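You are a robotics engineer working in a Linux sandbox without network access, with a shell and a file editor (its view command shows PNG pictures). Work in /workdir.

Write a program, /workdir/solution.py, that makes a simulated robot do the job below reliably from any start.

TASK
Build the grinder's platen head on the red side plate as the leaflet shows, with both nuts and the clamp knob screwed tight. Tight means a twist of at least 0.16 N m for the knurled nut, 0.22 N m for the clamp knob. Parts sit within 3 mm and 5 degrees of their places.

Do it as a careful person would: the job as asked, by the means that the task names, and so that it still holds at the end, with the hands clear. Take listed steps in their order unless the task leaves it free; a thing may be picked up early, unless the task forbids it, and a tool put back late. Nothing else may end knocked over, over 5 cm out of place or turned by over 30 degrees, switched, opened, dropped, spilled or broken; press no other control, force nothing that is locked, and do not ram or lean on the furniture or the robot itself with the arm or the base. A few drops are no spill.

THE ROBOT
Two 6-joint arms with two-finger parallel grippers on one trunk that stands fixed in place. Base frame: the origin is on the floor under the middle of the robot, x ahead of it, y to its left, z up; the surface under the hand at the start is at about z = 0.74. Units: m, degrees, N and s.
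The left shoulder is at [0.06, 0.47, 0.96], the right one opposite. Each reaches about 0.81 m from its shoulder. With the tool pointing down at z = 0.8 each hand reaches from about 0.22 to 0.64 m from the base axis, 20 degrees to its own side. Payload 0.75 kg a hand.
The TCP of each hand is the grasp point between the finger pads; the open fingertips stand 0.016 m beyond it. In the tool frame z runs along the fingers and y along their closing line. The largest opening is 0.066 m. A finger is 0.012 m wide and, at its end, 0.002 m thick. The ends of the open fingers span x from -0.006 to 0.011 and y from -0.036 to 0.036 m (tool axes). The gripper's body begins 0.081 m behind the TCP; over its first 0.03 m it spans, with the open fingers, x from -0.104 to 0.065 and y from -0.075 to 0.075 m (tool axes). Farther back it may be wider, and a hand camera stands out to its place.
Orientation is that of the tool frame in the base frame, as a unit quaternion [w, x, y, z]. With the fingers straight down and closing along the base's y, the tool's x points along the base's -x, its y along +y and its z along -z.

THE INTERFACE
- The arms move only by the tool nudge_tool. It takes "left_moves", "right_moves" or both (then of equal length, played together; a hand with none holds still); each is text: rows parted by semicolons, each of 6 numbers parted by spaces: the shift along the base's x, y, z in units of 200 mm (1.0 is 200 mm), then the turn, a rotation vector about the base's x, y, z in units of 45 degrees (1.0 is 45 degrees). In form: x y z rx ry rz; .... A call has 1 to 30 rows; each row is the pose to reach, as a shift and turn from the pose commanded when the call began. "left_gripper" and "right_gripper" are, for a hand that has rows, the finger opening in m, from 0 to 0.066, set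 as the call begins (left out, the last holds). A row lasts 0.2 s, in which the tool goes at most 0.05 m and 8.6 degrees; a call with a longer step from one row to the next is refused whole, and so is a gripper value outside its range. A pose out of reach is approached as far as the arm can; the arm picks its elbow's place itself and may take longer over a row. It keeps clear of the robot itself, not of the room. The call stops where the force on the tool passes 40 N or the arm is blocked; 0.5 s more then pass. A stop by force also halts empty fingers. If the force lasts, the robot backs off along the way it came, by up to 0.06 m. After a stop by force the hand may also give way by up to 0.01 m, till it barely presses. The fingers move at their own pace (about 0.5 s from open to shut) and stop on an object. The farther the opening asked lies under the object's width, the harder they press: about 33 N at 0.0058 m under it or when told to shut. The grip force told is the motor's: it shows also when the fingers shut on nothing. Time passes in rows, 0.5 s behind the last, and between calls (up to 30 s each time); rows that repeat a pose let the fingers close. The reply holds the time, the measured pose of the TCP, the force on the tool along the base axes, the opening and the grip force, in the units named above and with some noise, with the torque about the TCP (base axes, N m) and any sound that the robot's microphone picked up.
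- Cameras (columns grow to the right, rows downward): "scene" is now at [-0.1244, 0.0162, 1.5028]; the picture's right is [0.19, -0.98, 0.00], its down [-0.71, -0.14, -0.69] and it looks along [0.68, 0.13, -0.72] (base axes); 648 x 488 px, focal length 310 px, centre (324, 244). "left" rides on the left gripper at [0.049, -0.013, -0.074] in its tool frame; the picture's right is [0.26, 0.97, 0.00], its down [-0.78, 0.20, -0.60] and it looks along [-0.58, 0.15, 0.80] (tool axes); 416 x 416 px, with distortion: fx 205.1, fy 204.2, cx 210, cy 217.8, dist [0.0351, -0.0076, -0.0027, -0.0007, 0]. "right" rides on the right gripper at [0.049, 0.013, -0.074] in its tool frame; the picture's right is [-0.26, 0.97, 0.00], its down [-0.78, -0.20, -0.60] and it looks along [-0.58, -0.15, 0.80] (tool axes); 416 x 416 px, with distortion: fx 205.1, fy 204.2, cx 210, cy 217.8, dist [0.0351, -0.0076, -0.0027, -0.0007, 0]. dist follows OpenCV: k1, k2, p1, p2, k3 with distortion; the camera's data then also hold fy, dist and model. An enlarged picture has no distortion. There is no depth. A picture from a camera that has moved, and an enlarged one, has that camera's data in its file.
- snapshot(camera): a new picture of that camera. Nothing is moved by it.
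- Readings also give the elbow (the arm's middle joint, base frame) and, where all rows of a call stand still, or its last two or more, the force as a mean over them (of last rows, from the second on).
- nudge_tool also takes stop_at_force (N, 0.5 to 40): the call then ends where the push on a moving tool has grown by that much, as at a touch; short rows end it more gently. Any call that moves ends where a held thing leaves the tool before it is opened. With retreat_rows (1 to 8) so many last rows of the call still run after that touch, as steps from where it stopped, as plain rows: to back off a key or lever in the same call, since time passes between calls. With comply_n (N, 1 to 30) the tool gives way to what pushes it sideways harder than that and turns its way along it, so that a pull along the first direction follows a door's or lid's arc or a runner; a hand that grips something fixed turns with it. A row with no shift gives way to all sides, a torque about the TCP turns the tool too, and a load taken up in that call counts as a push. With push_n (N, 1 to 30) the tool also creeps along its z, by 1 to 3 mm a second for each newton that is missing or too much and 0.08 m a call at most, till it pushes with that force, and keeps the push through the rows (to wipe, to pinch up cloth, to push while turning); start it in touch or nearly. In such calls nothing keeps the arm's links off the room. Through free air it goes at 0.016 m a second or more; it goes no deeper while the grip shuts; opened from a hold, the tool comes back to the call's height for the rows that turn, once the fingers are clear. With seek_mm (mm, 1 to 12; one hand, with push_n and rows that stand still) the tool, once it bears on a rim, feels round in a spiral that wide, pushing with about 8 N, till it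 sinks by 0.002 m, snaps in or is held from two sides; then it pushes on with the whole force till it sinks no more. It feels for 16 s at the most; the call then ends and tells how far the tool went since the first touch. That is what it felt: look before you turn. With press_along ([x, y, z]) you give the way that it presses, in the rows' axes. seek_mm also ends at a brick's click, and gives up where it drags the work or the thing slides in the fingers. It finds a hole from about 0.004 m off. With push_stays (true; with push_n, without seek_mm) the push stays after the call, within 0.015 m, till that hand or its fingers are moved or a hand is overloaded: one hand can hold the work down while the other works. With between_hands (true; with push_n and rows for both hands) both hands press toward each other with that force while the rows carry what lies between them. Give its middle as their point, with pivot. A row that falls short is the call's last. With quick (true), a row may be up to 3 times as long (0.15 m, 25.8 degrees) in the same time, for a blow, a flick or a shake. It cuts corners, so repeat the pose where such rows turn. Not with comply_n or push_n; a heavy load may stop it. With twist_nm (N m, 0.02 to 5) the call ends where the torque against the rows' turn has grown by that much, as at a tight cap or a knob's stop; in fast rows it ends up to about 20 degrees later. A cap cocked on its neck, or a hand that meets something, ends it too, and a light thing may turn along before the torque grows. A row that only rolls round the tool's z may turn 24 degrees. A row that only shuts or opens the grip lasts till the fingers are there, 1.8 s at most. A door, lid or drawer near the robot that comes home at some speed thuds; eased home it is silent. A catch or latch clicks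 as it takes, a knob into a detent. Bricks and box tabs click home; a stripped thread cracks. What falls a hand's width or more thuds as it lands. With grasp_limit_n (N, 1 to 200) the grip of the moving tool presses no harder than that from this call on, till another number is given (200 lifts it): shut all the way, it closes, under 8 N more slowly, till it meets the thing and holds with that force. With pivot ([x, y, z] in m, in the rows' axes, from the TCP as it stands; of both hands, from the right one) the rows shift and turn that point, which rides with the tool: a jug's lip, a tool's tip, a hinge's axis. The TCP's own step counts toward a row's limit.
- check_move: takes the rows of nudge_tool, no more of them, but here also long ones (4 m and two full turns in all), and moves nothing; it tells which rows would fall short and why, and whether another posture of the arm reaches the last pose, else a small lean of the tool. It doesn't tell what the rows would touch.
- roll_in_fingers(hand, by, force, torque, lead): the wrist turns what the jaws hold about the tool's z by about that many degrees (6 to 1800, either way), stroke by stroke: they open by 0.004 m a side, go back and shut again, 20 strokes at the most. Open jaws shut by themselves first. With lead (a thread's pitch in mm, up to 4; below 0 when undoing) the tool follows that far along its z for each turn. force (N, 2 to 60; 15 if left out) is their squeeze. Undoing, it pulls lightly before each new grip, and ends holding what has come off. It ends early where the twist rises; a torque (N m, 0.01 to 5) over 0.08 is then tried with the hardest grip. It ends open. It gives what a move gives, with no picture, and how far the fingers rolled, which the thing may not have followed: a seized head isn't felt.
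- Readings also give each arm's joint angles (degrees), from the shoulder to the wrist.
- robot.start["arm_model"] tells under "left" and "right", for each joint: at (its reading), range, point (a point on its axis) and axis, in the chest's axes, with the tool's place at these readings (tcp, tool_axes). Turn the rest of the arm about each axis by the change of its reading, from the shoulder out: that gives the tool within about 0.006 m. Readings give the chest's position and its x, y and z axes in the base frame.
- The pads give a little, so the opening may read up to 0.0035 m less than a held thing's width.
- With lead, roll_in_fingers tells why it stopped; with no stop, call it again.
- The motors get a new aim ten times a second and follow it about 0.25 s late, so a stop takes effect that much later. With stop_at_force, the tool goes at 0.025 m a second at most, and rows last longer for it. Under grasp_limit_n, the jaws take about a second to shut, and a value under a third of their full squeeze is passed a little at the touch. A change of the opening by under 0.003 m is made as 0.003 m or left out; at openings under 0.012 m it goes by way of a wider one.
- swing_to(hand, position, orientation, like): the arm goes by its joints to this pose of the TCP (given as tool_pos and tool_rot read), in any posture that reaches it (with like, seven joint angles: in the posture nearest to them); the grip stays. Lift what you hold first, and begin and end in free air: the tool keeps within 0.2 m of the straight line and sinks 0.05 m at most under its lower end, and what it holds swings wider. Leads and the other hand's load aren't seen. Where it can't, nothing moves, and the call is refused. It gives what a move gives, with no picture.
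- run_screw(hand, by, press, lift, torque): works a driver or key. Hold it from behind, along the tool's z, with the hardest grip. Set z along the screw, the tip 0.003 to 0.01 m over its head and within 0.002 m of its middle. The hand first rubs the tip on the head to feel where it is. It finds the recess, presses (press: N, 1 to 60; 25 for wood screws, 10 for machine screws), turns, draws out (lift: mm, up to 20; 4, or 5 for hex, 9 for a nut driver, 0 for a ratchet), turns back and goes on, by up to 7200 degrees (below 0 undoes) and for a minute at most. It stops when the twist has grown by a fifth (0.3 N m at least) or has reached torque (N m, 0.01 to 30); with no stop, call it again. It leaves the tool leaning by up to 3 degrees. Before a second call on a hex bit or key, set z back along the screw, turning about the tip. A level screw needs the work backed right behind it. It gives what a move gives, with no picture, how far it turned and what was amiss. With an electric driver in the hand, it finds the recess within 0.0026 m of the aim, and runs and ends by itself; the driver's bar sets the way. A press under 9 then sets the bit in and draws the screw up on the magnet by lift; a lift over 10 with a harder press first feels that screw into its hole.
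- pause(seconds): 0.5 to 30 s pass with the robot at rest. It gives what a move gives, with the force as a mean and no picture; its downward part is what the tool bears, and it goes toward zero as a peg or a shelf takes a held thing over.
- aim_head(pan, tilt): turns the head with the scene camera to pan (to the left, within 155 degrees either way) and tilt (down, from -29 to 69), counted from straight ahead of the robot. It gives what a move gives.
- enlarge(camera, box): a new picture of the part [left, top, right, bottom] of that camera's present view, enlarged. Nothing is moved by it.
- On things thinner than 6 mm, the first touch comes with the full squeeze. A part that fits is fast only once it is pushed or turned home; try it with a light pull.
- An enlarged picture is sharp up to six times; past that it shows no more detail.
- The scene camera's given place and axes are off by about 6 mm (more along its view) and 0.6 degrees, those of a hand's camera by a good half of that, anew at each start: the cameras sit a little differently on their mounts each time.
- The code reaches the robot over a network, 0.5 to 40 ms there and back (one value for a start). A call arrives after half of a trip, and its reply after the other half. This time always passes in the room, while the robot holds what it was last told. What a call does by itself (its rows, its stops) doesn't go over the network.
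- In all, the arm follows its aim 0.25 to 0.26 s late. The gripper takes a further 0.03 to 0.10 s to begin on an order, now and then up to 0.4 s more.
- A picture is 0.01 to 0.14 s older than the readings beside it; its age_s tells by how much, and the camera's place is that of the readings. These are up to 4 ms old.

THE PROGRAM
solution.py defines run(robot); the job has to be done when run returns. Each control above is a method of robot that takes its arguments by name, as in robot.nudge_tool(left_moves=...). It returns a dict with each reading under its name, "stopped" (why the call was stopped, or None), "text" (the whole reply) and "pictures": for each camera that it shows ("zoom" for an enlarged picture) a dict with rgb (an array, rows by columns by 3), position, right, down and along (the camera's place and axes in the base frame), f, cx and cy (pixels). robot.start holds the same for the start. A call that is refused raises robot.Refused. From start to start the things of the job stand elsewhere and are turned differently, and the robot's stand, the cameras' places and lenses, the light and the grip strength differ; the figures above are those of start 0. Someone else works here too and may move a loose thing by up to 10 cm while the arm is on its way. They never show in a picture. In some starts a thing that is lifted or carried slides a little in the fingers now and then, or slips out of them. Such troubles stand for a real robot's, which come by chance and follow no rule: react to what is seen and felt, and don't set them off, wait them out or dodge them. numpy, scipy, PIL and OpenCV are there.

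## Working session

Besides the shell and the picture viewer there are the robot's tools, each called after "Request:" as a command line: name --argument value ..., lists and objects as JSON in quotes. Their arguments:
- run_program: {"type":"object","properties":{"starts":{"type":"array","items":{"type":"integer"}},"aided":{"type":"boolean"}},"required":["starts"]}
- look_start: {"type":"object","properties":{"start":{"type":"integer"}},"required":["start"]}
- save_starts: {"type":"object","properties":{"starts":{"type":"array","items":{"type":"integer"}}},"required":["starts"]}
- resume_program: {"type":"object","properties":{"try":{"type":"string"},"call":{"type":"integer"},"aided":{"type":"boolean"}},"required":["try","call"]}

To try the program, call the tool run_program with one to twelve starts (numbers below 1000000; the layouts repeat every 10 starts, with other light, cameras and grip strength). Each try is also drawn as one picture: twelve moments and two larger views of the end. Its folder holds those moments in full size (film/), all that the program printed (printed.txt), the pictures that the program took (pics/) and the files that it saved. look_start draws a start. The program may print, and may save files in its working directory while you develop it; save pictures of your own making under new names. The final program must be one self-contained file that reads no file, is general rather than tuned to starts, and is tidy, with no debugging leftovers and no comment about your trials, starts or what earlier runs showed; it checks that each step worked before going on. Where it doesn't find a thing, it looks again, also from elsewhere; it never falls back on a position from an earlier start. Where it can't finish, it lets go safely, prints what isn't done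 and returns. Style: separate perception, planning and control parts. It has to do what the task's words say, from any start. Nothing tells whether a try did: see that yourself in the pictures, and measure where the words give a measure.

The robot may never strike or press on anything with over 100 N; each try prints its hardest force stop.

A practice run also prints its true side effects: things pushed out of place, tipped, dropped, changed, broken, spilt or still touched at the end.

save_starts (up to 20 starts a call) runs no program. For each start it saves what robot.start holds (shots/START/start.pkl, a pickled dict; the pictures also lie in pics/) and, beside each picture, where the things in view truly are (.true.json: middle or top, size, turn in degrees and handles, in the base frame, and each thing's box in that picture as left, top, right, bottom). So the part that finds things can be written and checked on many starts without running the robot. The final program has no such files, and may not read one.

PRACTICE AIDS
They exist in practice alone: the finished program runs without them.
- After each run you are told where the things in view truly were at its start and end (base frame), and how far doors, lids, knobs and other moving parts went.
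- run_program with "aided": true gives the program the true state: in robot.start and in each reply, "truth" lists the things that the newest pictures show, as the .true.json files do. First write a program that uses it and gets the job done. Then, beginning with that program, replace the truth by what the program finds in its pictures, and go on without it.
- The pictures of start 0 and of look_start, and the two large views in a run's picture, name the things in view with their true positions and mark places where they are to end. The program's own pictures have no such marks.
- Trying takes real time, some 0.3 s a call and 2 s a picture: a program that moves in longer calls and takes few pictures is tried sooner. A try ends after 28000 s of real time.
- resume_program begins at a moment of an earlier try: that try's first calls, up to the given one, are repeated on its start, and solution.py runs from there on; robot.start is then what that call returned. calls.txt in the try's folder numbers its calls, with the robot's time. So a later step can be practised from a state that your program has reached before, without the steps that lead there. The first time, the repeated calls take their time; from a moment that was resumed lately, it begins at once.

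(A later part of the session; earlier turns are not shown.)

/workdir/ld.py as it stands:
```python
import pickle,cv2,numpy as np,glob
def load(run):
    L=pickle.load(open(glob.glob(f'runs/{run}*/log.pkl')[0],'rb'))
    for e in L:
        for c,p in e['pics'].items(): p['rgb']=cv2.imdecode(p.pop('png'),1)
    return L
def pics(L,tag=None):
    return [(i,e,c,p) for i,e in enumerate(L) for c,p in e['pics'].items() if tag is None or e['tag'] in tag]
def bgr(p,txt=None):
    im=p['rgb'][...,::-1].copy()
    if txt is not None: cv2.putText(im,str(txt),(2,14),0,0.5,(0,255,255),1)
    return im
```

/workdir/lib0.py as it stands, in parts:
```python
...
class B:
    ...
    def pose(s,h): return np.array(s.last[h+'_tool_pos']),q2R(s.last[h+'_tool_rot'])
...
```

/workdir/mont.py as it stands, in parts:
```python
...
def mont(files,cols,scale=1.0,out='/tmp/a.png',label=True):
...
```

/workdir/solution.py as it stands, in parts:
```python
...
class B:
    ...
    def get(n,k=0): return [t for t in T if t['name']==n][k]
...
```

View /tmp/a.png

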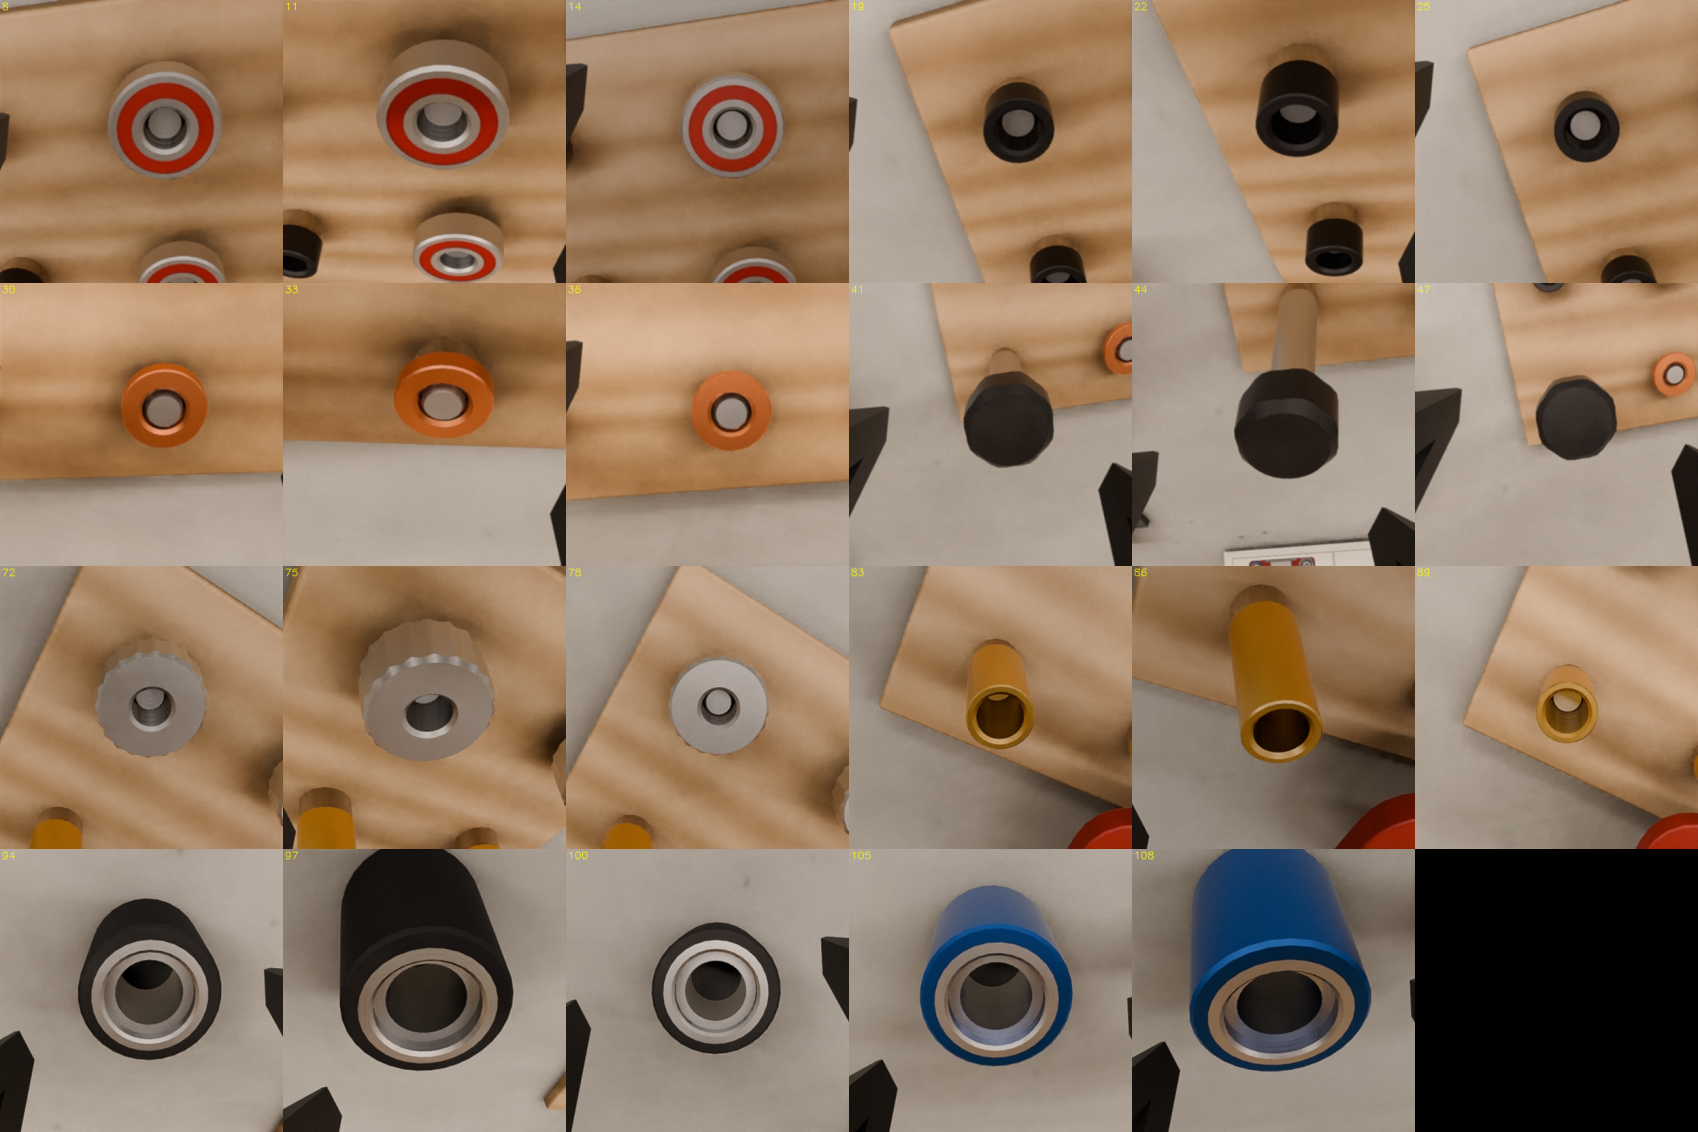

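View /tmp/b.png

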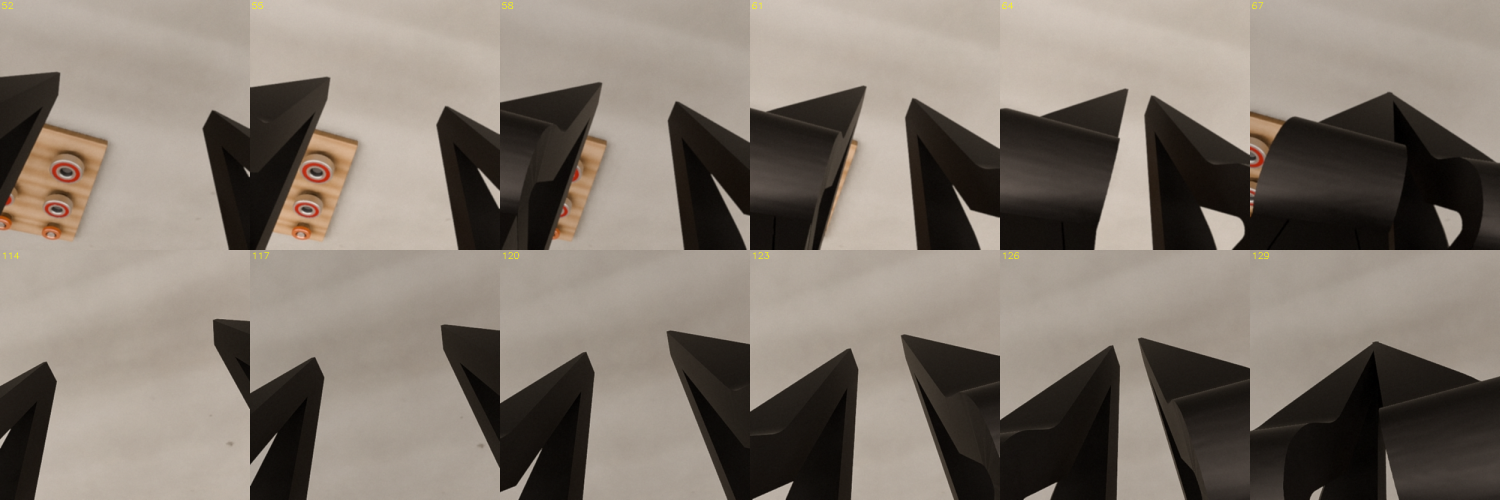

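```bash
cd /workdir
cat > vis0.py <<'EOF'
import numpy as np, cv2
from scipy.spatial.transform import Rotation as Rot
RED=np.array([1.,-1,0]); DARK=-np.ones(3)/3*1.5; ANY=np.zeros(3); BLUE=np.array([-1.,0,1]); WARM=np.array([1.,0,-1])
def frame(p=(0,0,0),R=None):
    T=np.eye(4); T[:3,3]=p
    if R is not None: T[:3,:3]=R
    return T
def inv(T): return frame(-T[:3,:3].T@T[:3,3],T[:3,:3].T)
def apply(T,X): return X@T[:3,:3].T+T[:3,3]
def twist(x): return frame(x[:3],Rot.from_rotvec(x[3:]).as_matrix())
def untwist(T): return np.r_[T[:3,3],Rot.from_matrix(T[:3,:3]).as_rotvec()]
class View:
    def __init__(s,pic):
        s.rgb=pic['rgb']; s.img=cv2.GaussianBlur(pic['rgb'].astype(np.float32),(0,0),0.8)
        R=np.column_stack([pic['right'],pic['down'],pic['along']]); u,_,v=np.linalg.svd(R)
        s.told=frame(pic['position'],u@v)
        s.f=np.array([pic['f'],pic.get('fy',pic['f'])]); s.c=np.array([pic['cx'],pic['cy']])-0.5
        s.dist=pic.get('dist'); s.size=np.array(s.rgb.shape[1::-1])
        s.gx=cv2.Sobel(s.img,-1,1,0,ksize=3,scale=1/8); s.gy=cv2.Sobel(s.img,-1,0,1,ksize=3,scale=1/8)
    def pixels(s,X):
        xy=X[...,:2]/np.maximum(X[...,2:],1e-3)
        if s.dist is not None:
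            k1,k2,p1,p2,k3=s.dist; x,y=xy[...,0],xy[...,1]; r=np.minimum(x*x+y*y,2.5); g=1+r*(k1+r*(k2+r*k3))
            xy=np.stack([x*g+2*p1*x*y+p2*(r+2*x*x),y*g+p1*(r+2*y*y)+2*p2*x*y],-1)
        return xy*s.f+s.c
    def read(s,img,uv): 
        uv=uv.astype(np.float32); return cv2.remap(img,uv[...,0],uv[...,1],cv2.INTER_LINEAR,borderMode=cv2.BORDER_REPLICATE)
ANG=np.arange(48)*np.pi/24; CIRC=np.c_[np.cos(ANG),np.sin(ANG)]
def lathe(prof,c=(0,0)):
    return np.vstack([np.c_[CIRC*r+c,np.full(48,z)] for r,z in prof])
def hidden(eye,X,solids):
    out=np.zeros(len(X),bool); D=X-eye
    a=np.maximum((D[:,:2]**2).sum(1),1e-12); dz=np.where(abs(D[:,2])<1e-9,1e-9,D[:,2])
    for cx,cy,r,z0,z1 in solids:
        o=eye[:2]-(cx,cy); b=D[:,:2]@o/a; disc=b*b-(o@o-r*r)/a; w=np.sqrt(np.maximum(disc,0))
        ta,tb=(z0-eye[2])/dz,(z1-eye[2])/dz
        lo=np.maximum(np.maximum(-b-w,np.minimum(ta,tb)),0); hi=np.minimum(np.minimum(-b+w,np.maximum(ta,tb)),1)
        out|=(disc>0)&(lo<hi)
    return out
def outline(view,T,V,spacing):
    """hull samples: vertex idx i,j, weight w, outward normal"""
    C=apply(T,V); ok=np.flatnonzero(C[:,2]>0.01)
    if len(ok)<3: return None
    xy=C[ok,:2]/C[ok,2:]*view.f
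    h=ok[cv2.convexHull(xy.astype(np.float32),returnPoints=False)[:,0]]
    i,j=h,np.roll(h,-1); P=C[:,:2]/np.maximum(C[:,2:],1e-3)*view.f
    l=np.linalg.norm(P[j]-P[i],axis=1); cum=np.r_[0,np.cumsum(l)]
    t=np.arange(spacing/2,cum[-1],spacing); k=np.searchsorted(cum,t)-1
    i,j,w=i[k],j[k],(t-cum[k])/l[k]
    w=w*C[i,2]/(w*C[i,2]+(1-w)*C[j,2])
    X=C[i]*(1-w[:,None])+C[j]*w[:,None]
    d=view.pixels(X+(C[j]-C[i])*1e-3)-view.pixels(X); d/=np.linalg.norm(d,axis=1,keepdims=True)+1e-12
    return i,j,w,np.c_[d[:,1],-d[:,0]]
def samples(view,T,shape,mask=None,spacing=4):
    """shape=(list of (V,cue), solids). returns idx into stacked vertices"""
    I,J,W,N,C,K=[],[],[],[],[],[]; off=0
    for k,(V,cue) in enumerate(shape[0]):
        o=outline(view,T,V,spacing)
        if o is not None:
            I.append(o[0]+off);J.append(o[1]+off);W.append(o[2]);N.append(o[3]);C.append(np.tile(cue,(len(o[0]),1)));K.append(np.full(len(o[0]),k))
        off+=len(V)
    I,J,W,N,C,K=map(np.concatenate,(I,J,W,N,C,K))
    V=np.vstack([v for v,_ in shape[0]]); X=V[I]*(1-W[:,None])+V[J]*W[:,None]
    Xc=apply(T,X); uv=view.pixels(Xc)
    ok=(uv>3).all(1)&(uv<view.size-4).all(1)&(np.abs(Xc[:,:2]/Xc[:,2:])<1.3).all(1)&~hidden(inv(T)[:3,3],X,shape[1])
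    if mask is not None:
        u=np.clip(uv.round().astype(int),0,view.size-1); ok&=mask[u[:,1],u[:,0]]==0
    return dict(I=I[ok],J=J[ok],W=W[ok],N=N[ok],C=C[ok],K=K[ok],X=X[ok])
def response(g,cue):
    return np.where(cue.any(-1),-(g*cue).sum(-1),np.linalg.norm(g,axis=-1)*0.8)
def score(view,uv,S,blur=0):
    gx,gy=view.gx,view.gy
    if blur: gx,gy=[cv2.GaussianBlur(g,(0,0),blur)*(1+blur*0.6) for g in(gx,gy)]
    g=view.read(gx,uv)*S['N'][:,:1]+view.read(gy,uv)*S['N'][:,1:]
    r=np.maximum(response(g,S['C']),0)
    return (r/(r+8)).mean(-1)
def measure(view,uv,S,reach):
    t=np.arange(-reach-1,reach+1.01,0.5); n=S['N']; tan=n[:,::-1]*[1,-1]
    P=uv[:,None]+t[None,:,None]*n[:,None]
    prof=sum(view.read(view.img,P+k*tan[:,None]) for k in(-1.2,0,1.2))/3
    r=response(prof[:,2:]-prof[:,:-2],S['C'][:,None]); t=t[1:-1]
    peak=(r[:,1:-1]>=r[:,:-2])&(r[:,1:-1]>r[:,2:])
    k=np.argmax(peak*r[:,1:-1]*np.exp(-0.5*(t[1:-1]/(0.7*reach))**2),1)+1; a=np.arange(len(uv))
    l,m,h=r[a,k-1],r[a,k],r[a,k+1]
    off=t[k]+0.25*(l-h)/np.minimum(l-2*m+h,-1e-6)
    w=np.clip((m-2)/8,0,1)*peak[a,k-1]
    return uv+np.clip(off,-reach,reach)[:,None]*n,w
def refine(view,pose,x,sig,shape,mask=None,reaches=(8,5,3,2,2)):
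    x=np.array(x,float); x0=np.zeros(len(x))
    for reach in reaches:
        T=pose(x); S=samples(view,T,shape,mask)
        if len(S['X'])<5: return x,0,S
        uv=view.pixels(apply(T,S['X'])); tgt,w=measure(view,uv,S,reach)
        J=np.stack([((view.pixels(apply(pose(x+d),S['X']))-uv)*S['N']).sum(1)/1e-5 for d in np.eye(len(x))*1e-5],1)
        r0=((tgt-uv)*S['N']).sum(1); dx=np.zeros(len(x))
        for it in range(6):
            r=r0-J@dx; ww=w/(1+(r/(0.3*reach))**2)
            dx=np.linalg.solve(J.T@(J*ww[:,None])/4+np.diag(1/sig**2),J.T@(ww*r0)/4-(x-x0)/sig**2)
        x=x+dx
    r=r0-J@dx; S['r']=r; S['w']=w; S['tgt']=tgt
    return x,float(np.mean((abs(r)<1)*(w>0.2))),S
def draw(view,T,S,scale=1):
    im=cv2.resize(view.rgb[...,::-1],None,fx=scale,fy=scale,interpolation=cv2.INTER_CUBIC)
    for k,u in enumerate(view.pixels(apply(T,S['X']))):
        good='r' in S and abs(S['r'][k])<1 and S['w'][k]>0.2
        cv2.circle(im,tuple(int(v) for v in np.round(((u+.5)*scale-.5)*8)),6,(0,255,0) if good else (255,0,255),-1,cv2.LINE_AA,3)
    return im
EOF
cat > geo0.py <<'EOF'
from vis0 import *
G=dict(px=0.483,py=-0.0105,pz=0.80,hw=0.1165,xf=-0.027,xb=0.083,hb=0.039,xs=0.026,cr=0.012,th=0.009,bev=0.001,
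 ay=0.09,ar=0.006,ah=0.074,tr=0.005,tz=0.09,tc=0.004,sx=0.014,sr=0.004,sz=0.022,sc=0.0032,piny=0.025,pr=0.004,pinz=0.011,pc=0.003,r1=0.052,r2=0.072,rr=0.0043,
 b_o=0.0138,b_i=0.0098,b_r=0.016,b_c=0.001,s_r=0.01,s_c=0.0008,w_r=0.012,w_c=0.0006,w_i=0.0075,sl_r=0.009,sl_c=0.0005,sl_i=0.0065,n_r=0.0145,n_c=0.001,n_i=0.005,n_i2=0.006,
 wh_r=0.0254,wh_c=0.002,wh_h=0.020,wh_i=0.017,k_r=0.0168,k_z=0.0205,k_c=0.003,k_c2=0.003,k_s=0.007,k_t=0.0385)
def rounded(P,r,n=8):
    out=[]
    for k in range(len(P)):
        a,b,c=P[k-1],P[k],P[(k+1)%len(P)]
        u=(b-a)/np.linalg.norm(b-a); v=(c-b)/np.linalg.norm(c-b)
        nu=np.array([u[1],-u[0]]); nv=np.array([v[1],-v[0]])
        cen=b-(nu+nv)*r/(1+nu@nv); a0=np.arctan2(nu[1],nu[0]); da=np.arccos(nu@nv)
        t=a0+da*np.linspace(0,1,n); out.append(np.c_[np.tile(cen,(n,1)),np.cos(t),np.sin(t)])
    return np.vstack(out)
def plate(g,bare=True):
    P=np.array([[g['xf'],-g['hw']],[g['xs'],-g['hw']],[g['xb'],-g['hb']],[g['xb'],g['hb']],[g['xs'],g['hw']],[g['xf'],g['hw']]])
    Q=rounded(P,g['cr']); b=g['bev']
    V=np.vstack([np.c_[Q[:,:2]+Q[:,2:]*r,np.full(len(Q),z)] for r,z in[(g['cr']-b,0),(g['cr'],-b),(g['cr'],b-g['th']),(g['cr']-b,-g['th'])]])
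    F=[(V,RED)]; S=[]; e=0.0003
    for sg in(1,-1):
        c=(0,sg*g['ay'])
        F+=[(lathe([(g['ar'],0),(g['ar'],g['ah']-0.001)],c),ANY),(lathe([(g['tr'],g['ah']),(g['tr'],g['tz']-(g['tr']-g['tc'])),(g['tc'],g['tz'])],c),ANY)]
        S+=[(*c,g['ar']-e,e,g['ah']-0.0015),(*c,g['tr']-e,g['ah']-0.003,g['tz']-0.0015)]
        c=(g['sx'],sg*g['piny'])
        F+=[(lathe([(g['pr'],0),(g['pr'],g['pinz']-(g['pr']-g['pc'])),(g['pc'],g['pinz'])],c),-RED)]
    F+=[(lathe([(g['sr'],0),(g['sr'],g['sz']-(g['sr']-g['sc'])),(g['sc'],g['sz'])],(g['sx'],0)),-RED)]
    F+=[(lathe([(g['rr'],0),(g['rr']*.7,0.001)],(g[k],0)),-RED) for k in('r1','r2')]
    return F,S
def drum(r,c,h): return lathe([(r-c,-h),(r,c-h),(r,h-c),(r-c,h)])
def part(g,n):
    if n=='sealed bearing': return [(drum(g['b_r'],g['b_c'],0.005),ANY),(lathe([(g['b_o'],0.005)]),RED),(lathe([(g['b_i'],0.005)]),-RED)],[]
    if n=='short spacer': return [(drum(g['s_r'],g['s_c'],0.006),DARK)],[]
    if n=='thrust washer': return [(drum(g['w_r'],g['w_c'],0.0025),WARM)],[]
    if n=='distance sleeve': return [(drum(g['sl_r'],g['sl_c'],0.018),WARM),(lathe([(g['sl_i'],0.017)]),DARK)],[]
    if n=='knurled nut': return [(drum(g['n_r'],g['n_c'],0.007),ANY),(lathe([(g['n_i2'],0.007)]),ANY)],[]
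    if 'wheel' in n: return [(drum(g['wh_r'],g['wh_c'],0.024),BLUE if 'blue' in n else DARK),(lathe([(g['wh_h'],0.024)]),-BLUE if 'blue' in n else -DARK)],[]
    if n=='clamp knob': return [(lathe([(g['k_r']-g['k_c2'],g['k_z']),(g['k_r'],g['k_z']+g['k_c2']),(g['k_r'],g['k_t']-g['k_c']),(g['k_r']-g['k_c'],g['k_t'])]),DARK)],[]
def place(shape,c):
    return [(V+c,cue) for V,cue in shape[0]],[(x+c[0],y+c[1],r,a+c[2],b+c[2]) for x,y,r,a,b in shape[1]]
def join(shapes): return sum((s[0] for s in shapes),[]),sum((s[1] for s in shapes),[])
def darkmask(view):
    m=(view.img.max(2)<62).astype(np.uint8)
    n,l,st,_=cv2.connectedComponentsWithStats(m); H,W=m.shape
    keep=[k for k in range(1,n) if st[k,4]>1500 and (st[k,1]+st[k,3]>=H-1)]
    return cv2.dilate(np.isin(l,keep).astype(np.uint8),np.ones((9,9)))
EOF
cat > ba1.py <<'EOF'
from ld import *; from geo0 import *; from mont import mont
import itertools
np.set_printoptions(suppress=True,precision=1,linewidth=200)
obs=[]
for run in('006','007'):
    L=load(run); T0=[e for e in L if e['name']=='snapshot'][0]['truth']; last=None
    for i,e,c,p in pics(L):
        if e['name']=='snapshot' and c in('left','right') and e['tag']!='fing':
            last=dict(run=run,i=i,h=c,read=e['read'],views=[View(p)]); obs.append(last)
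        elif e['name']=='enlarge' and e['kw']['camera']!='scene' and e['tag']!='fingz': last['views'].append(View(p))
T0=[t for t in T0 if t['name']!='flat platen']
def world(g,cs): return join([place(plate(g),np.array([g['px'],g['py'],g['pz']]))]+[place(part(g,t['name']),c) for t,c in zip(T0,cs)])
cs=np.array([t['centre'] for t in T0])
if __name__=='__main__':
    W=world(G,cs); ims=[]
    for o in obs:
        v=o['views'][0]; m=darkmask(v); pose=lambda x: inv(v.told@twist(x))
        S=samples(v,pose(np.zeros(6)),W,m,6); Xc=apply(inv(v.told),S['X'])
        H=np.radians(np.array(list(itertools.product(np.arange(-8,8.1,0.8),np.arange(-8,8.1,0.8),np.arange(-6,6.1,1.5)))))
        uv=v.pixels(np.einsum('nj,hjk->hnk',Xc,Rot.from_rotvec(H).as_matrix()))
        k=np.argmax(score(v,uv,S,3))
        x,q,S=refine(v,pose,np.r_[0,0,0,H[k]],np.array([.02]*3+[.2]*3),W,m,(12,9,7,5,3,2,2))
        o['T']=v.told@twist(x); o['q']=q
        d=o['T']@inv(v.told)
        print(o['run'],o['i'],o['h'],round(q,2),len(S['X']),(o['T'][:3,3]-v.told[:3,3])*1000,np.degrees(untwist(d)[3:]))
        ims.append(draw(v,pose(x),S))
    pickle.dump([(o['T'],o['q']) for o in obs],open('/tmp/init.pkl','wb'))
    mont(ims[::7],3,1,'/tmp/a.png')
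EOF
python3 ba1.py
```

```text
006 10 left 0.47 367 [-14.9   3.9   3.9] [-2.9 -3.1 -3.4]
006 12 left 0.6 289 [ -6.9 -14.1   7.7] [-1.7 -0.6 -2.3]
006 15 left 0.63 263 [ -3.4 -13.5  10.9] [-2.   0.8 -2. ]
006 18 left 0.67 326 [-10.8 -14.8   8.4] [-1.7 -0.7 -2.8]
006 20 left 0.69 326 [-10.8 -12.3   6.3] [-1.8 -2.  -1.8]
006 22 left 0.43 413 [-17.9 -20.2   3.8] [ 0.1 -3.5 -0.7]
006 24 left 0.33 433 [-18.4  -3.   -6.8] [-3.  -5.7 -1.4]
006 27 left 0.51 361 [-16.6 -21.7  10.4] [ 0.4 -2.2  0.1]
006 29 left 0.68 233 [-12.4 -12.7   4.7] [-2.  -1.7 -3.3]
006 31 left 0.61 185 [-5.  -9.9 -8.2] [-2.1 -3.5 -4.7]
006 34 left 0.56 298 [-13.9 -29.8  -1. ] [ 0.1 -2.3 -1.4]
006 36 left 0.5 413 [-20.4   4.   -2.8] [-2.9 -4.6 -3.5]
006 38 left 0.43 323 [-4.8  4.6  8.6] [-2.8 -1.8 -3.5]
006 40 left 0.72 425 [-3.1 -2.9  4.8] [-1.  -1.9 -2.2]
006 42 left 0.69 340 [-2.4 -4.7  7.2] [-0.9 -1.4 -1.9]
006 44 left 0.72 416 [-7.1 -3.3  7.1] [-0.1 -2.6 -1.7]
006 84 right 0.44 409 [ 7.   8.6 -1.8] [-2.2  1.5 -2.5]
006 86 right 0.32 422 [ -2.1 -12.8  -2.5] [ 0.3  0.6 -0.7]
006 89 right 0.37 407 [ -4.6 -12.7  -1.2] [ 0.4  0.4 -1.3]
006 92 right 0.55 300 [  4.8 -11.5   8.2] [ 0.   3.3 -2.5]
006 94 right 0.47 468 [-2.5 -8.3  3.4] [-0.4  2.7 -2.7]
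006 96 right 0.38 437 [1.6 0.9 8.7] [-2.3  3.3 -2.5]
006 98 right 0.5 422 [ -1.2 -10.8   4.8] [ 0.5  2.7 -1.8]
006 101 right 0.42 402 [-0.7  3.2  7.5] [-2.5  2.8 -2.7]
006 103 right 0.56 397 [ 4.1 -0.2 -0.6] [-0.6  0.8 -1.8]
006 105 right 0.23 426 [-7.   1.4 -0.5] [-3.4 -1.6  3. ]
006 108 right 0.44 363 [-0.5  4.3 -9.5] [-2.1 -0.2 -2.2]
006 110 right 0.46 526 [ 3.9  3.2 -1.3] [-1.4  1.  -2.2]
006 112 right 0.38 490 [-2.6 -4.3 -3. ] [-0.3  0.3 -1.2]
006 114 right 0.71 163 [ 2.5 -2.2 -1.4] [ 0.2  1.  -2.1]
006 116 right 0.51 306 [ 2.7 -1.5 -2. ] [ 0.1  0.9 -2. ]
006 118 right 0.6 326 [ 3.4 -0.3 -1.2] [ 0.5  1.4 -1.9]
006 120 right 0.89 97 [ 8.  -2.9  0.1] [ 0.1  3.1 -0.3]
006 123 right 0.93 60 [ 2.3 -9.   2.9] [ 2.2  1.7 -1.5]
006 126 right 0.6 125 [ 2.3 -7.4  1.3] [ 2.7  1.8 -2. ]
007 7 left 0.72 333 [-5.8 -3.8  5.8] [-0.6 -2.1 -1.7]
007 10 left 0.68 381 [-8.1 -1.5  7.6] [ 0.1 -2.8 -1.3]
007 13 left 0.69 281 [-4.4 -3.5  4.8] [-1.5 -1.8 -1.9]
007 18 left 0.67 320 [-5.7 -2.5  5.1] [-1.4 -1.9 -2.1]
007 21 left 0.66 361 [-8.2 -0.6  7.1] [-0.4 -2.8 -1.7]
007 24 left 0.67 375 [-5.9 -4.   2.3] [-1.7 -2.1 -1.9]
007 29 left 0.58 402 [-4.8 -2.4  4.4] [-0.8 -2.4 -2.2]
007 32 left 0.72 259 [-3.2 -2.1  8.6] [ 1.3 -0.5 -2.2]
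007 35 left 0.63 325 [-3.9 -2.5  2.6] [-1.4 -2.1 -2.2]
007 40 left 0.68 284 [-5.8 -0.   5.2] [-2.  -2.6 -2.4]
007 43 left 0.43 138 [-2.6  2.6 11.8] [-4.2  1.3  0.9]
007 46 left 0.53 317 [-8.1  6.2 11.2] [-4.6 -2.5 -3.1]
007 71 right 0.57 470 [2.2 0.7 0.5] [-0.6  0.7 -2. ]
007 74 right 0.43 543 [ 4.4 -0.1 -1.9] [ 1.8  2.4 -1.8]
007 77 right 0.58 425 [3.4 2.8 0.9] [-1.7  0.8 -2. ]
007 82 right 0.46 480 [5.3 1.2 2.3] [-1.   2.  -2.3]
007 85 right 0.45 488 [ 2.9  1.1 -1.1] [ 0.6  1.6 -2.1]
007 88 right 0.47 504 [5.3 1.5 0.5] [-1.4  1.6 -2.1]
007 93 right 0.41 348 [ 3.4  0.6 -1.1] [-0.5  1.1 -2.2]
007 96 right 0.45 451 [ 3.5  0.8 -2. ] [ 0.9  1.5 -1.5]
007 99 right 0.5 285 [ 2.8  1.5 -0.7] [-1.4  0.7 -2.1]
007 104 right 0.85 125 [ 6.1 -2.6 -0.8] [-0.4  2.4  1.6]
007 107 right 0.82 149 [ 5.6  0.2 -0.5] [ 0.4  2.5 -1.3]
```

View /tmp/a.png

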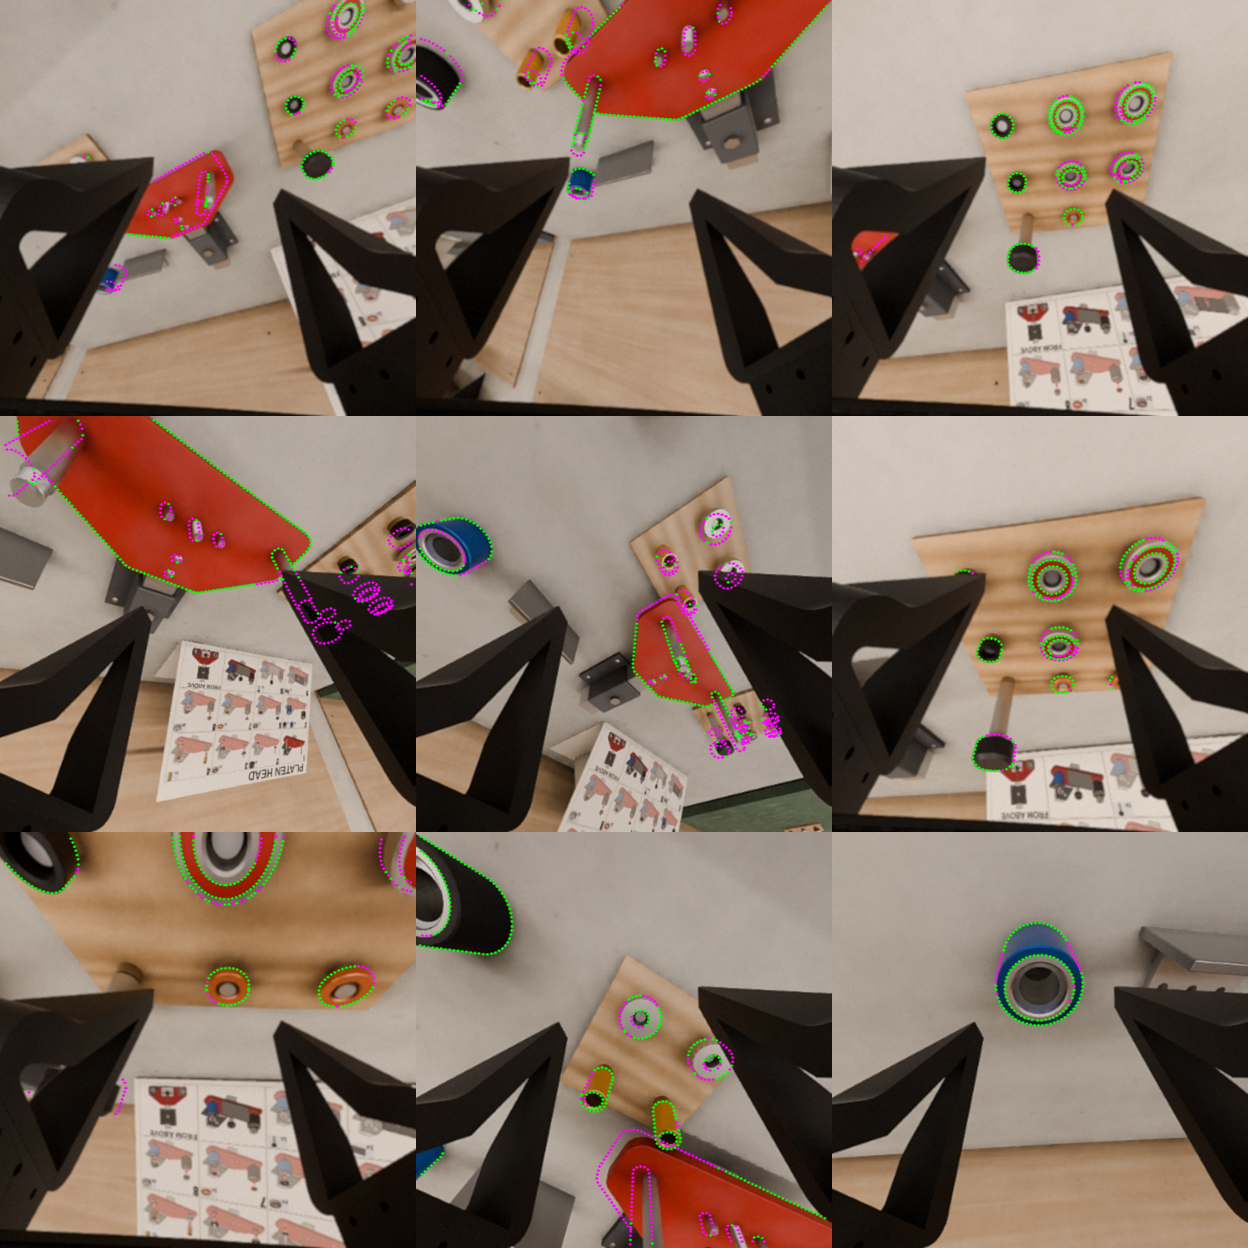

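```bash
cd /workdir && sed -i 's/and (st\[k,1\]+st\[k,3\]>=H-1)\]/and (st[k,1]+st[k,3]>=H-1 or st[k,0]==0 or st[k,0]+st[k,2]>=W-1)]/; s/view.img.max(2)<62/view.img.max(2)<75/' geo0.py && cat > ba2.py <<'EOF'
from ba1 import *
import sys,os
init=pickle.load(open('/tmp/init.pkl','rb'))
for o,(T,q) in zip(obs,init): o['T']=T
L=load('006'); vs=[View(p) for i,e,c,p in pics(L,['plate','trayL','trayR','platen']) if e['name']=='enlarge']
obs.append(dict(run='scene',i=0,h='scene',views=vs,T=vs[0].told))
g=dict(G); cs0=cs.copy(); cs=cs.copy()
if os.path.exists('/tmp/ba.pkl') and len(sys.argv)>1:
    g,cs,Ts=pickle.load(open('/tmp/ba.pkl','rb'))
    for o,T in zip(obs,Ts): o['T']=T
for o in obs: o['m']=[darkmask(v) if o['h']!='scene' and v.dist is not None else (cv2.dilate((v.img.max(2)<0).astype(np.uint8),np.ones((3,3)))) for v in o['views']]
keys=list(g); nG=len(keys); nC=2*len(cs)
def verts(g,cs): return np.vstack([v for v,_ in world(g,cs)[0]])
sched=eval(sys.argv[1]) if len(sys.argv)>1 else [(10,1),(10,1),(8,1),(8,1),(6,1),(6,1),(5,1),(4,1),(4,0),(3,0),(3,0),(2,0),(2,0)]
for reach,coarse in sched:
    V0=verts(g,cs); dV=[]
    for k in keys: g2=dict(g); g2[k]+=1e-5; dV.append((verts(g2,cs)-V0)/1e-5)
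    for a in range(len(cs)):
        for b in range(2): c2=cs.copy(); c2[a,b]+=1e-5; dV.append((verts(g,c2)-V0)/1e-5)
    dV=np.array(dV); W=world(g,cs); n=nG+nC+6*len(obs); rowsJ=[]
    for oi,o in enumerate(obs):
        T=inv(o['T']); o['S']=[]
        for v,m in zip(o['views'],o['m']):
            if coarse and v.dist is None and o['h']!='scene': continue
            S=samples(v,T,W,m,5)
            if len(S['X'])<5: continue
            Xc=apply(T,S['X']); uv=v.pixels(Xc); rc=reach*(1 if v.dist is not None else 2)
            tgt,w=measure(v,uv,S,rc); r0=((tgt-uv)*S['N']).sum(1)
            D=np.stack([((v.pixels(Xc+d)-uv)*S['N']).sum(1)/1e-6 for d in np.eye(3)*1e-6],1)
            dX=dV[:,S['I']]*(1-S['W'][:,None])+dV[:,S['J']]*S['W'][:,None]
            Jg=np.einsum('pnk,nk->np',dX,D@T[:3,:3]); Jc=np.c_[-D,np.cross(D,Xc)]
            rowsJ.append((oi,np.c_[Jg,Jc],r0,w,rc,S)); o['S'].append((v,S))
    dx=np.zeros(n)
    sig=np.r_[[0.03 if k in('px','py','pz') else (0.0005 if coarse else 0.003) for k in keys],[0.0004]*nC,np.tile([.012]*3+[.06]*3,len(obs))]
    cur=np.r_[[g[k]-G[k] for k in keys],(cs-cs0)[:,:2].ravel(),np.concatenate([untwist(inv(o['views'][0].told)@o['T']) for o in obs])]
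    for it in range(5):
        A=np.diag(1/sig**2); bb=-cur/sig**2
        for oi,J,r0,w,rc,S in rowsJ:
            ix=np.r_[np.arange(nG+nC),nG+nC+6*oi+np.arange(6)]
            r=r0-J@dx[ix]; ww=w/(1+(r/(0.3*rc))**2)/(1 if not coarse else 9); S['r']=r; S['w']=w
            A[np.ix_(ix,ix)]+=J.T@(J*ww[:,None]); bb[ix]+=J.T@(ww*r0)
        dx=np.linalg.solve(A,bb)
    for k,d in zip(keys,dx): g[k]+=d
    cs[:,:2]+=dx[nG:nG+nC].reshape(-1,2)
    for oi,o in enumerate(obs): o['T']=o['T']@twist(dx[nG+nC+6*oi:][:6])
    rr=np.concatenate([x[5]['r'][x[3]>0.2] for x in rowsJ])
    print(reach,round(np.median(abs(rr)),3),[round(g[k],4) for k in('px','py','pz','tz','ay')],flush=True)
pickle.dump((g,cs,[o['T'] for o in obs]),open('/tmp/ba.pkl','wb'))
cov=np.linalg.inv(A)
out=[]
for oi,o in enumerate(obs):
    o['q']=np.mean(np.concatenate([(abs(S['r'])<1)*(S['w']>.2) for v,S in o['S']])); k=nG+nC+6*oi
    out.append(dict(h=o['h'],run=o['run'],i=o['i'],read=o.get('read'),told=o['views'][0].told,T=o['T'],q=o['q'],cov=cov[k:k+6,k:k+6]))
pickle.dump(out,open('poses0.pkl','wb'))
print({k:round(float(v)*1000,2) for k,v in g.items()}); print([round(float(o['q']),2) for o in obs])
ims=[draw(v,inv(o['T']),S) for o in obs for v,S in o['S'] if v.dist is None and o['h']!='scene']
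mont([ims[k] for k in(1,2,5,6,7,12,18,21,24,27,30,33)],4,1,'/tmp/a.png')
EOF
time python3 ba2.py
```

```text
10 0.642 [np.float64(0.4866), np.float64(-0.0058), np.float64(0.7985), np.float64(0.0887), np.float64(0.0893)]
10 0.525 [np.float64(0.4894), np.float64(-0.001), np.float64(0.7964), np.float64(0.0888), np.float64(0.09)]
8 0.361 [np.float64(0.4902), np.float64(-0.0003), np.float64(0.7957), np.float64(0.0887), np.float64(0.0901)]
8 0.321 [np.float64(0.4904), np.float64(-0.0001), np.float64(0.7954), np.float64(0.0884), np.float64(0.0901)]
6 0.287 [np.float64(0.4905), np.float64(-0.0), np.float64(0.7954), np.float64(0.0888), np.float64(0.0901)]
6 0.278 [np.float64(0.4906), np.float64(-0.0), np.float64(0.7952), np.float64(0.0882), np.float64(0.0901)]
5 0.268 [np.float64(0.4906), np.float64(-0.0001), np.float64(0.7953), np.float64(0.0889), np.float64(0.0901)]
4 0.266 [np.float64(0.4905), np.float64(-0.0), np.float64(0.7953), np.float64(0.0887), np.float64(0.0901)]
4 0.281 [np.float64(0.4904), np.float64(-0.0001), np.float64(0.7956), np.float64(0.0869), np.float64(0.0901)]
3 0.266 [np.float64(0.4903), np.float64(-0.0), np.float64(0.7959), np.float64(0.0859), np.float64(0.0901)]
3 0.271 [np.float64(0.4903), np.float64(-0.0001), np.float64(0.7959), np.float64(0.0856), np.float64(0.0901)]
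2 0.257 [np.float64(0.4903), np.float64(-0.0), np.float64(0.796), np.float64(0.0854), np.float64(0.0901)]
2 0.252 [np.float64(0.4902), np.float64(-0.0), np.float64(0.796), np.float64(0.0853), np.float64(0.0901)]
{'px': 490.23, 'py': -0.04, 'pz': 795.98, 'hw': 117.81, 'xf': -26.73, 'xb': 84.97, 'hb': 39.78, 'xs': 25.78, 'cr': 15.8, 'th': 10.43, 'bev': 0.83, 'ay': 90.09, 'ar': 5.89, 'ah': 72.54, 'tr': 4.95, 'tz': 85.3, 'tc': 3.01, 'sx': 13.93, 'sr': 4.05, 'sz': 20.65, 'sc': 1.84, 'piny': 25.04, 'pr': 3.69, 'pinz': 11.08, 'pc': 2.49, 'r1': 52.28, 'r2': 72.3, 'rr': 4.31, 'b_o': 13.36, 'b_i': 9.32, 'b_r': 13.76, 'b_c': 4.74, 's_r': 9.86, 's_c': 0.39, 'w_r': 11.96, 'w_c': 0.43, 'w_i': 7.5, 'sl_r': 8.55, 'sl_c': -0.3, 'sl_i': 6.35, 'n_r': 14.14, 'n_c': 0.14, 'n_i': 5.0, 'n_i2': 5.21, 'wh_r': 25.18, 'wh_c': 1.14, 'wh_h': 20.49, 'wh_i': 17.0, 'k_r': 16.33, 'k_z': 22.82, 'k_c': 3.0, 'k_c2': 0.29, 'k_s': 7.0, 'k_t': 39.11}
[0.91, 0.87, 0.9, 0.94, 0.85, 0.9, 0.83, 0.91, 0.67, 0.78, 0.87, 0.89, 0.87, 0.89, 0.84, 0.82, 0.93, 0.88, 0.87, 0.95, 0.75, 0.94, 0.9, 0.86, 0.87, 0.25, 0.9, 0.91, 0.82, 0.89, 0.87, 0.86, 0.97, 0.96, 0.78, 0.75, 0.73, 0.74, 0.88, 0.9, 0.89, 0.92, 0.82, 0.88, 0.83, 0.69, 0.85, 0.76, 0.71, 0.8, 0.83, 0.89, 0.87, 0.96, 0.96, 0.96, 0.97, 0.98, 0.9]
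real	0m17.199s
user	0m18.693s
sys	0m0.926s
```

```bash
cd /workdir && python3 - <<'EOF'
import pickle
g,cs,Ts=pickle.load(open('/tmp/ba.pkl','rb'))
g.update(b_r=0.016,b_c=0.001,tc=0.004,sc=0.003,sl_r=0.009,sl_c=0.0005,n_r=0.0148,n_c=0.001,n_i2=0.0062)
pickle.dump((g,cs,Ts),open('/tmp/ba.pkl','wb'))
EOF
python3 ba2.py "[(3,0),(2,0),(2,0),(1.5,0),(1.5,0),(1.5,0)]" | tail -2 | head -1
```

```text
{'px': 490.13, 'py': 0.02, 'pz': 796.06, 'hw': 117.77, 'xf': -26.64, 'xb': 85.03, 'hb': 39.77, 'xs': 25.81, 'cr': 15.73, 'th': 10.55, 'bev': 0.84, 'ay': 90.06, 'ar': 5.89, 'ah': 72.53, 'tr': 4.98, 'tz': 85.23, 'tc': 2.9, 'sx': 13.96, 'sr': 4.05, 'sz': 20.51, 'sc': 1.93, 'piny': 25.03, 'pr': 3.7, 'pinz': 11.05, 'pc': 2.48, 'r1': 52.32, 'r2': 72.35, 'rr': 4.31, 'b_o': 13.32, 'b_i': 9.29, 'b_r': 15.7, 'b_c': 0.56, 's_r': 9.87, 's_c': 0.39, 'w_r': 11.97, 'w_c': 0.44, 'w_i': 7.5, 'sl_r': 8.83, 'sl_c': 0.12, 'sl_i': 6.27, 'n_r': 14.05, 'n_c': 0.22, 'n_i': 5.0, 'n_i2': 6.28, 'wh_r': 25.18, 'wh_c': 1.15, 'wh_h': 20.48, 'wh_i': 17.0, 'k_r': 16.35, 'k_z': 22.77, 'k_c': 2.82, 'k_c2': 0.63, 'k_s': 7.0, 'k_t': 39.1}
```

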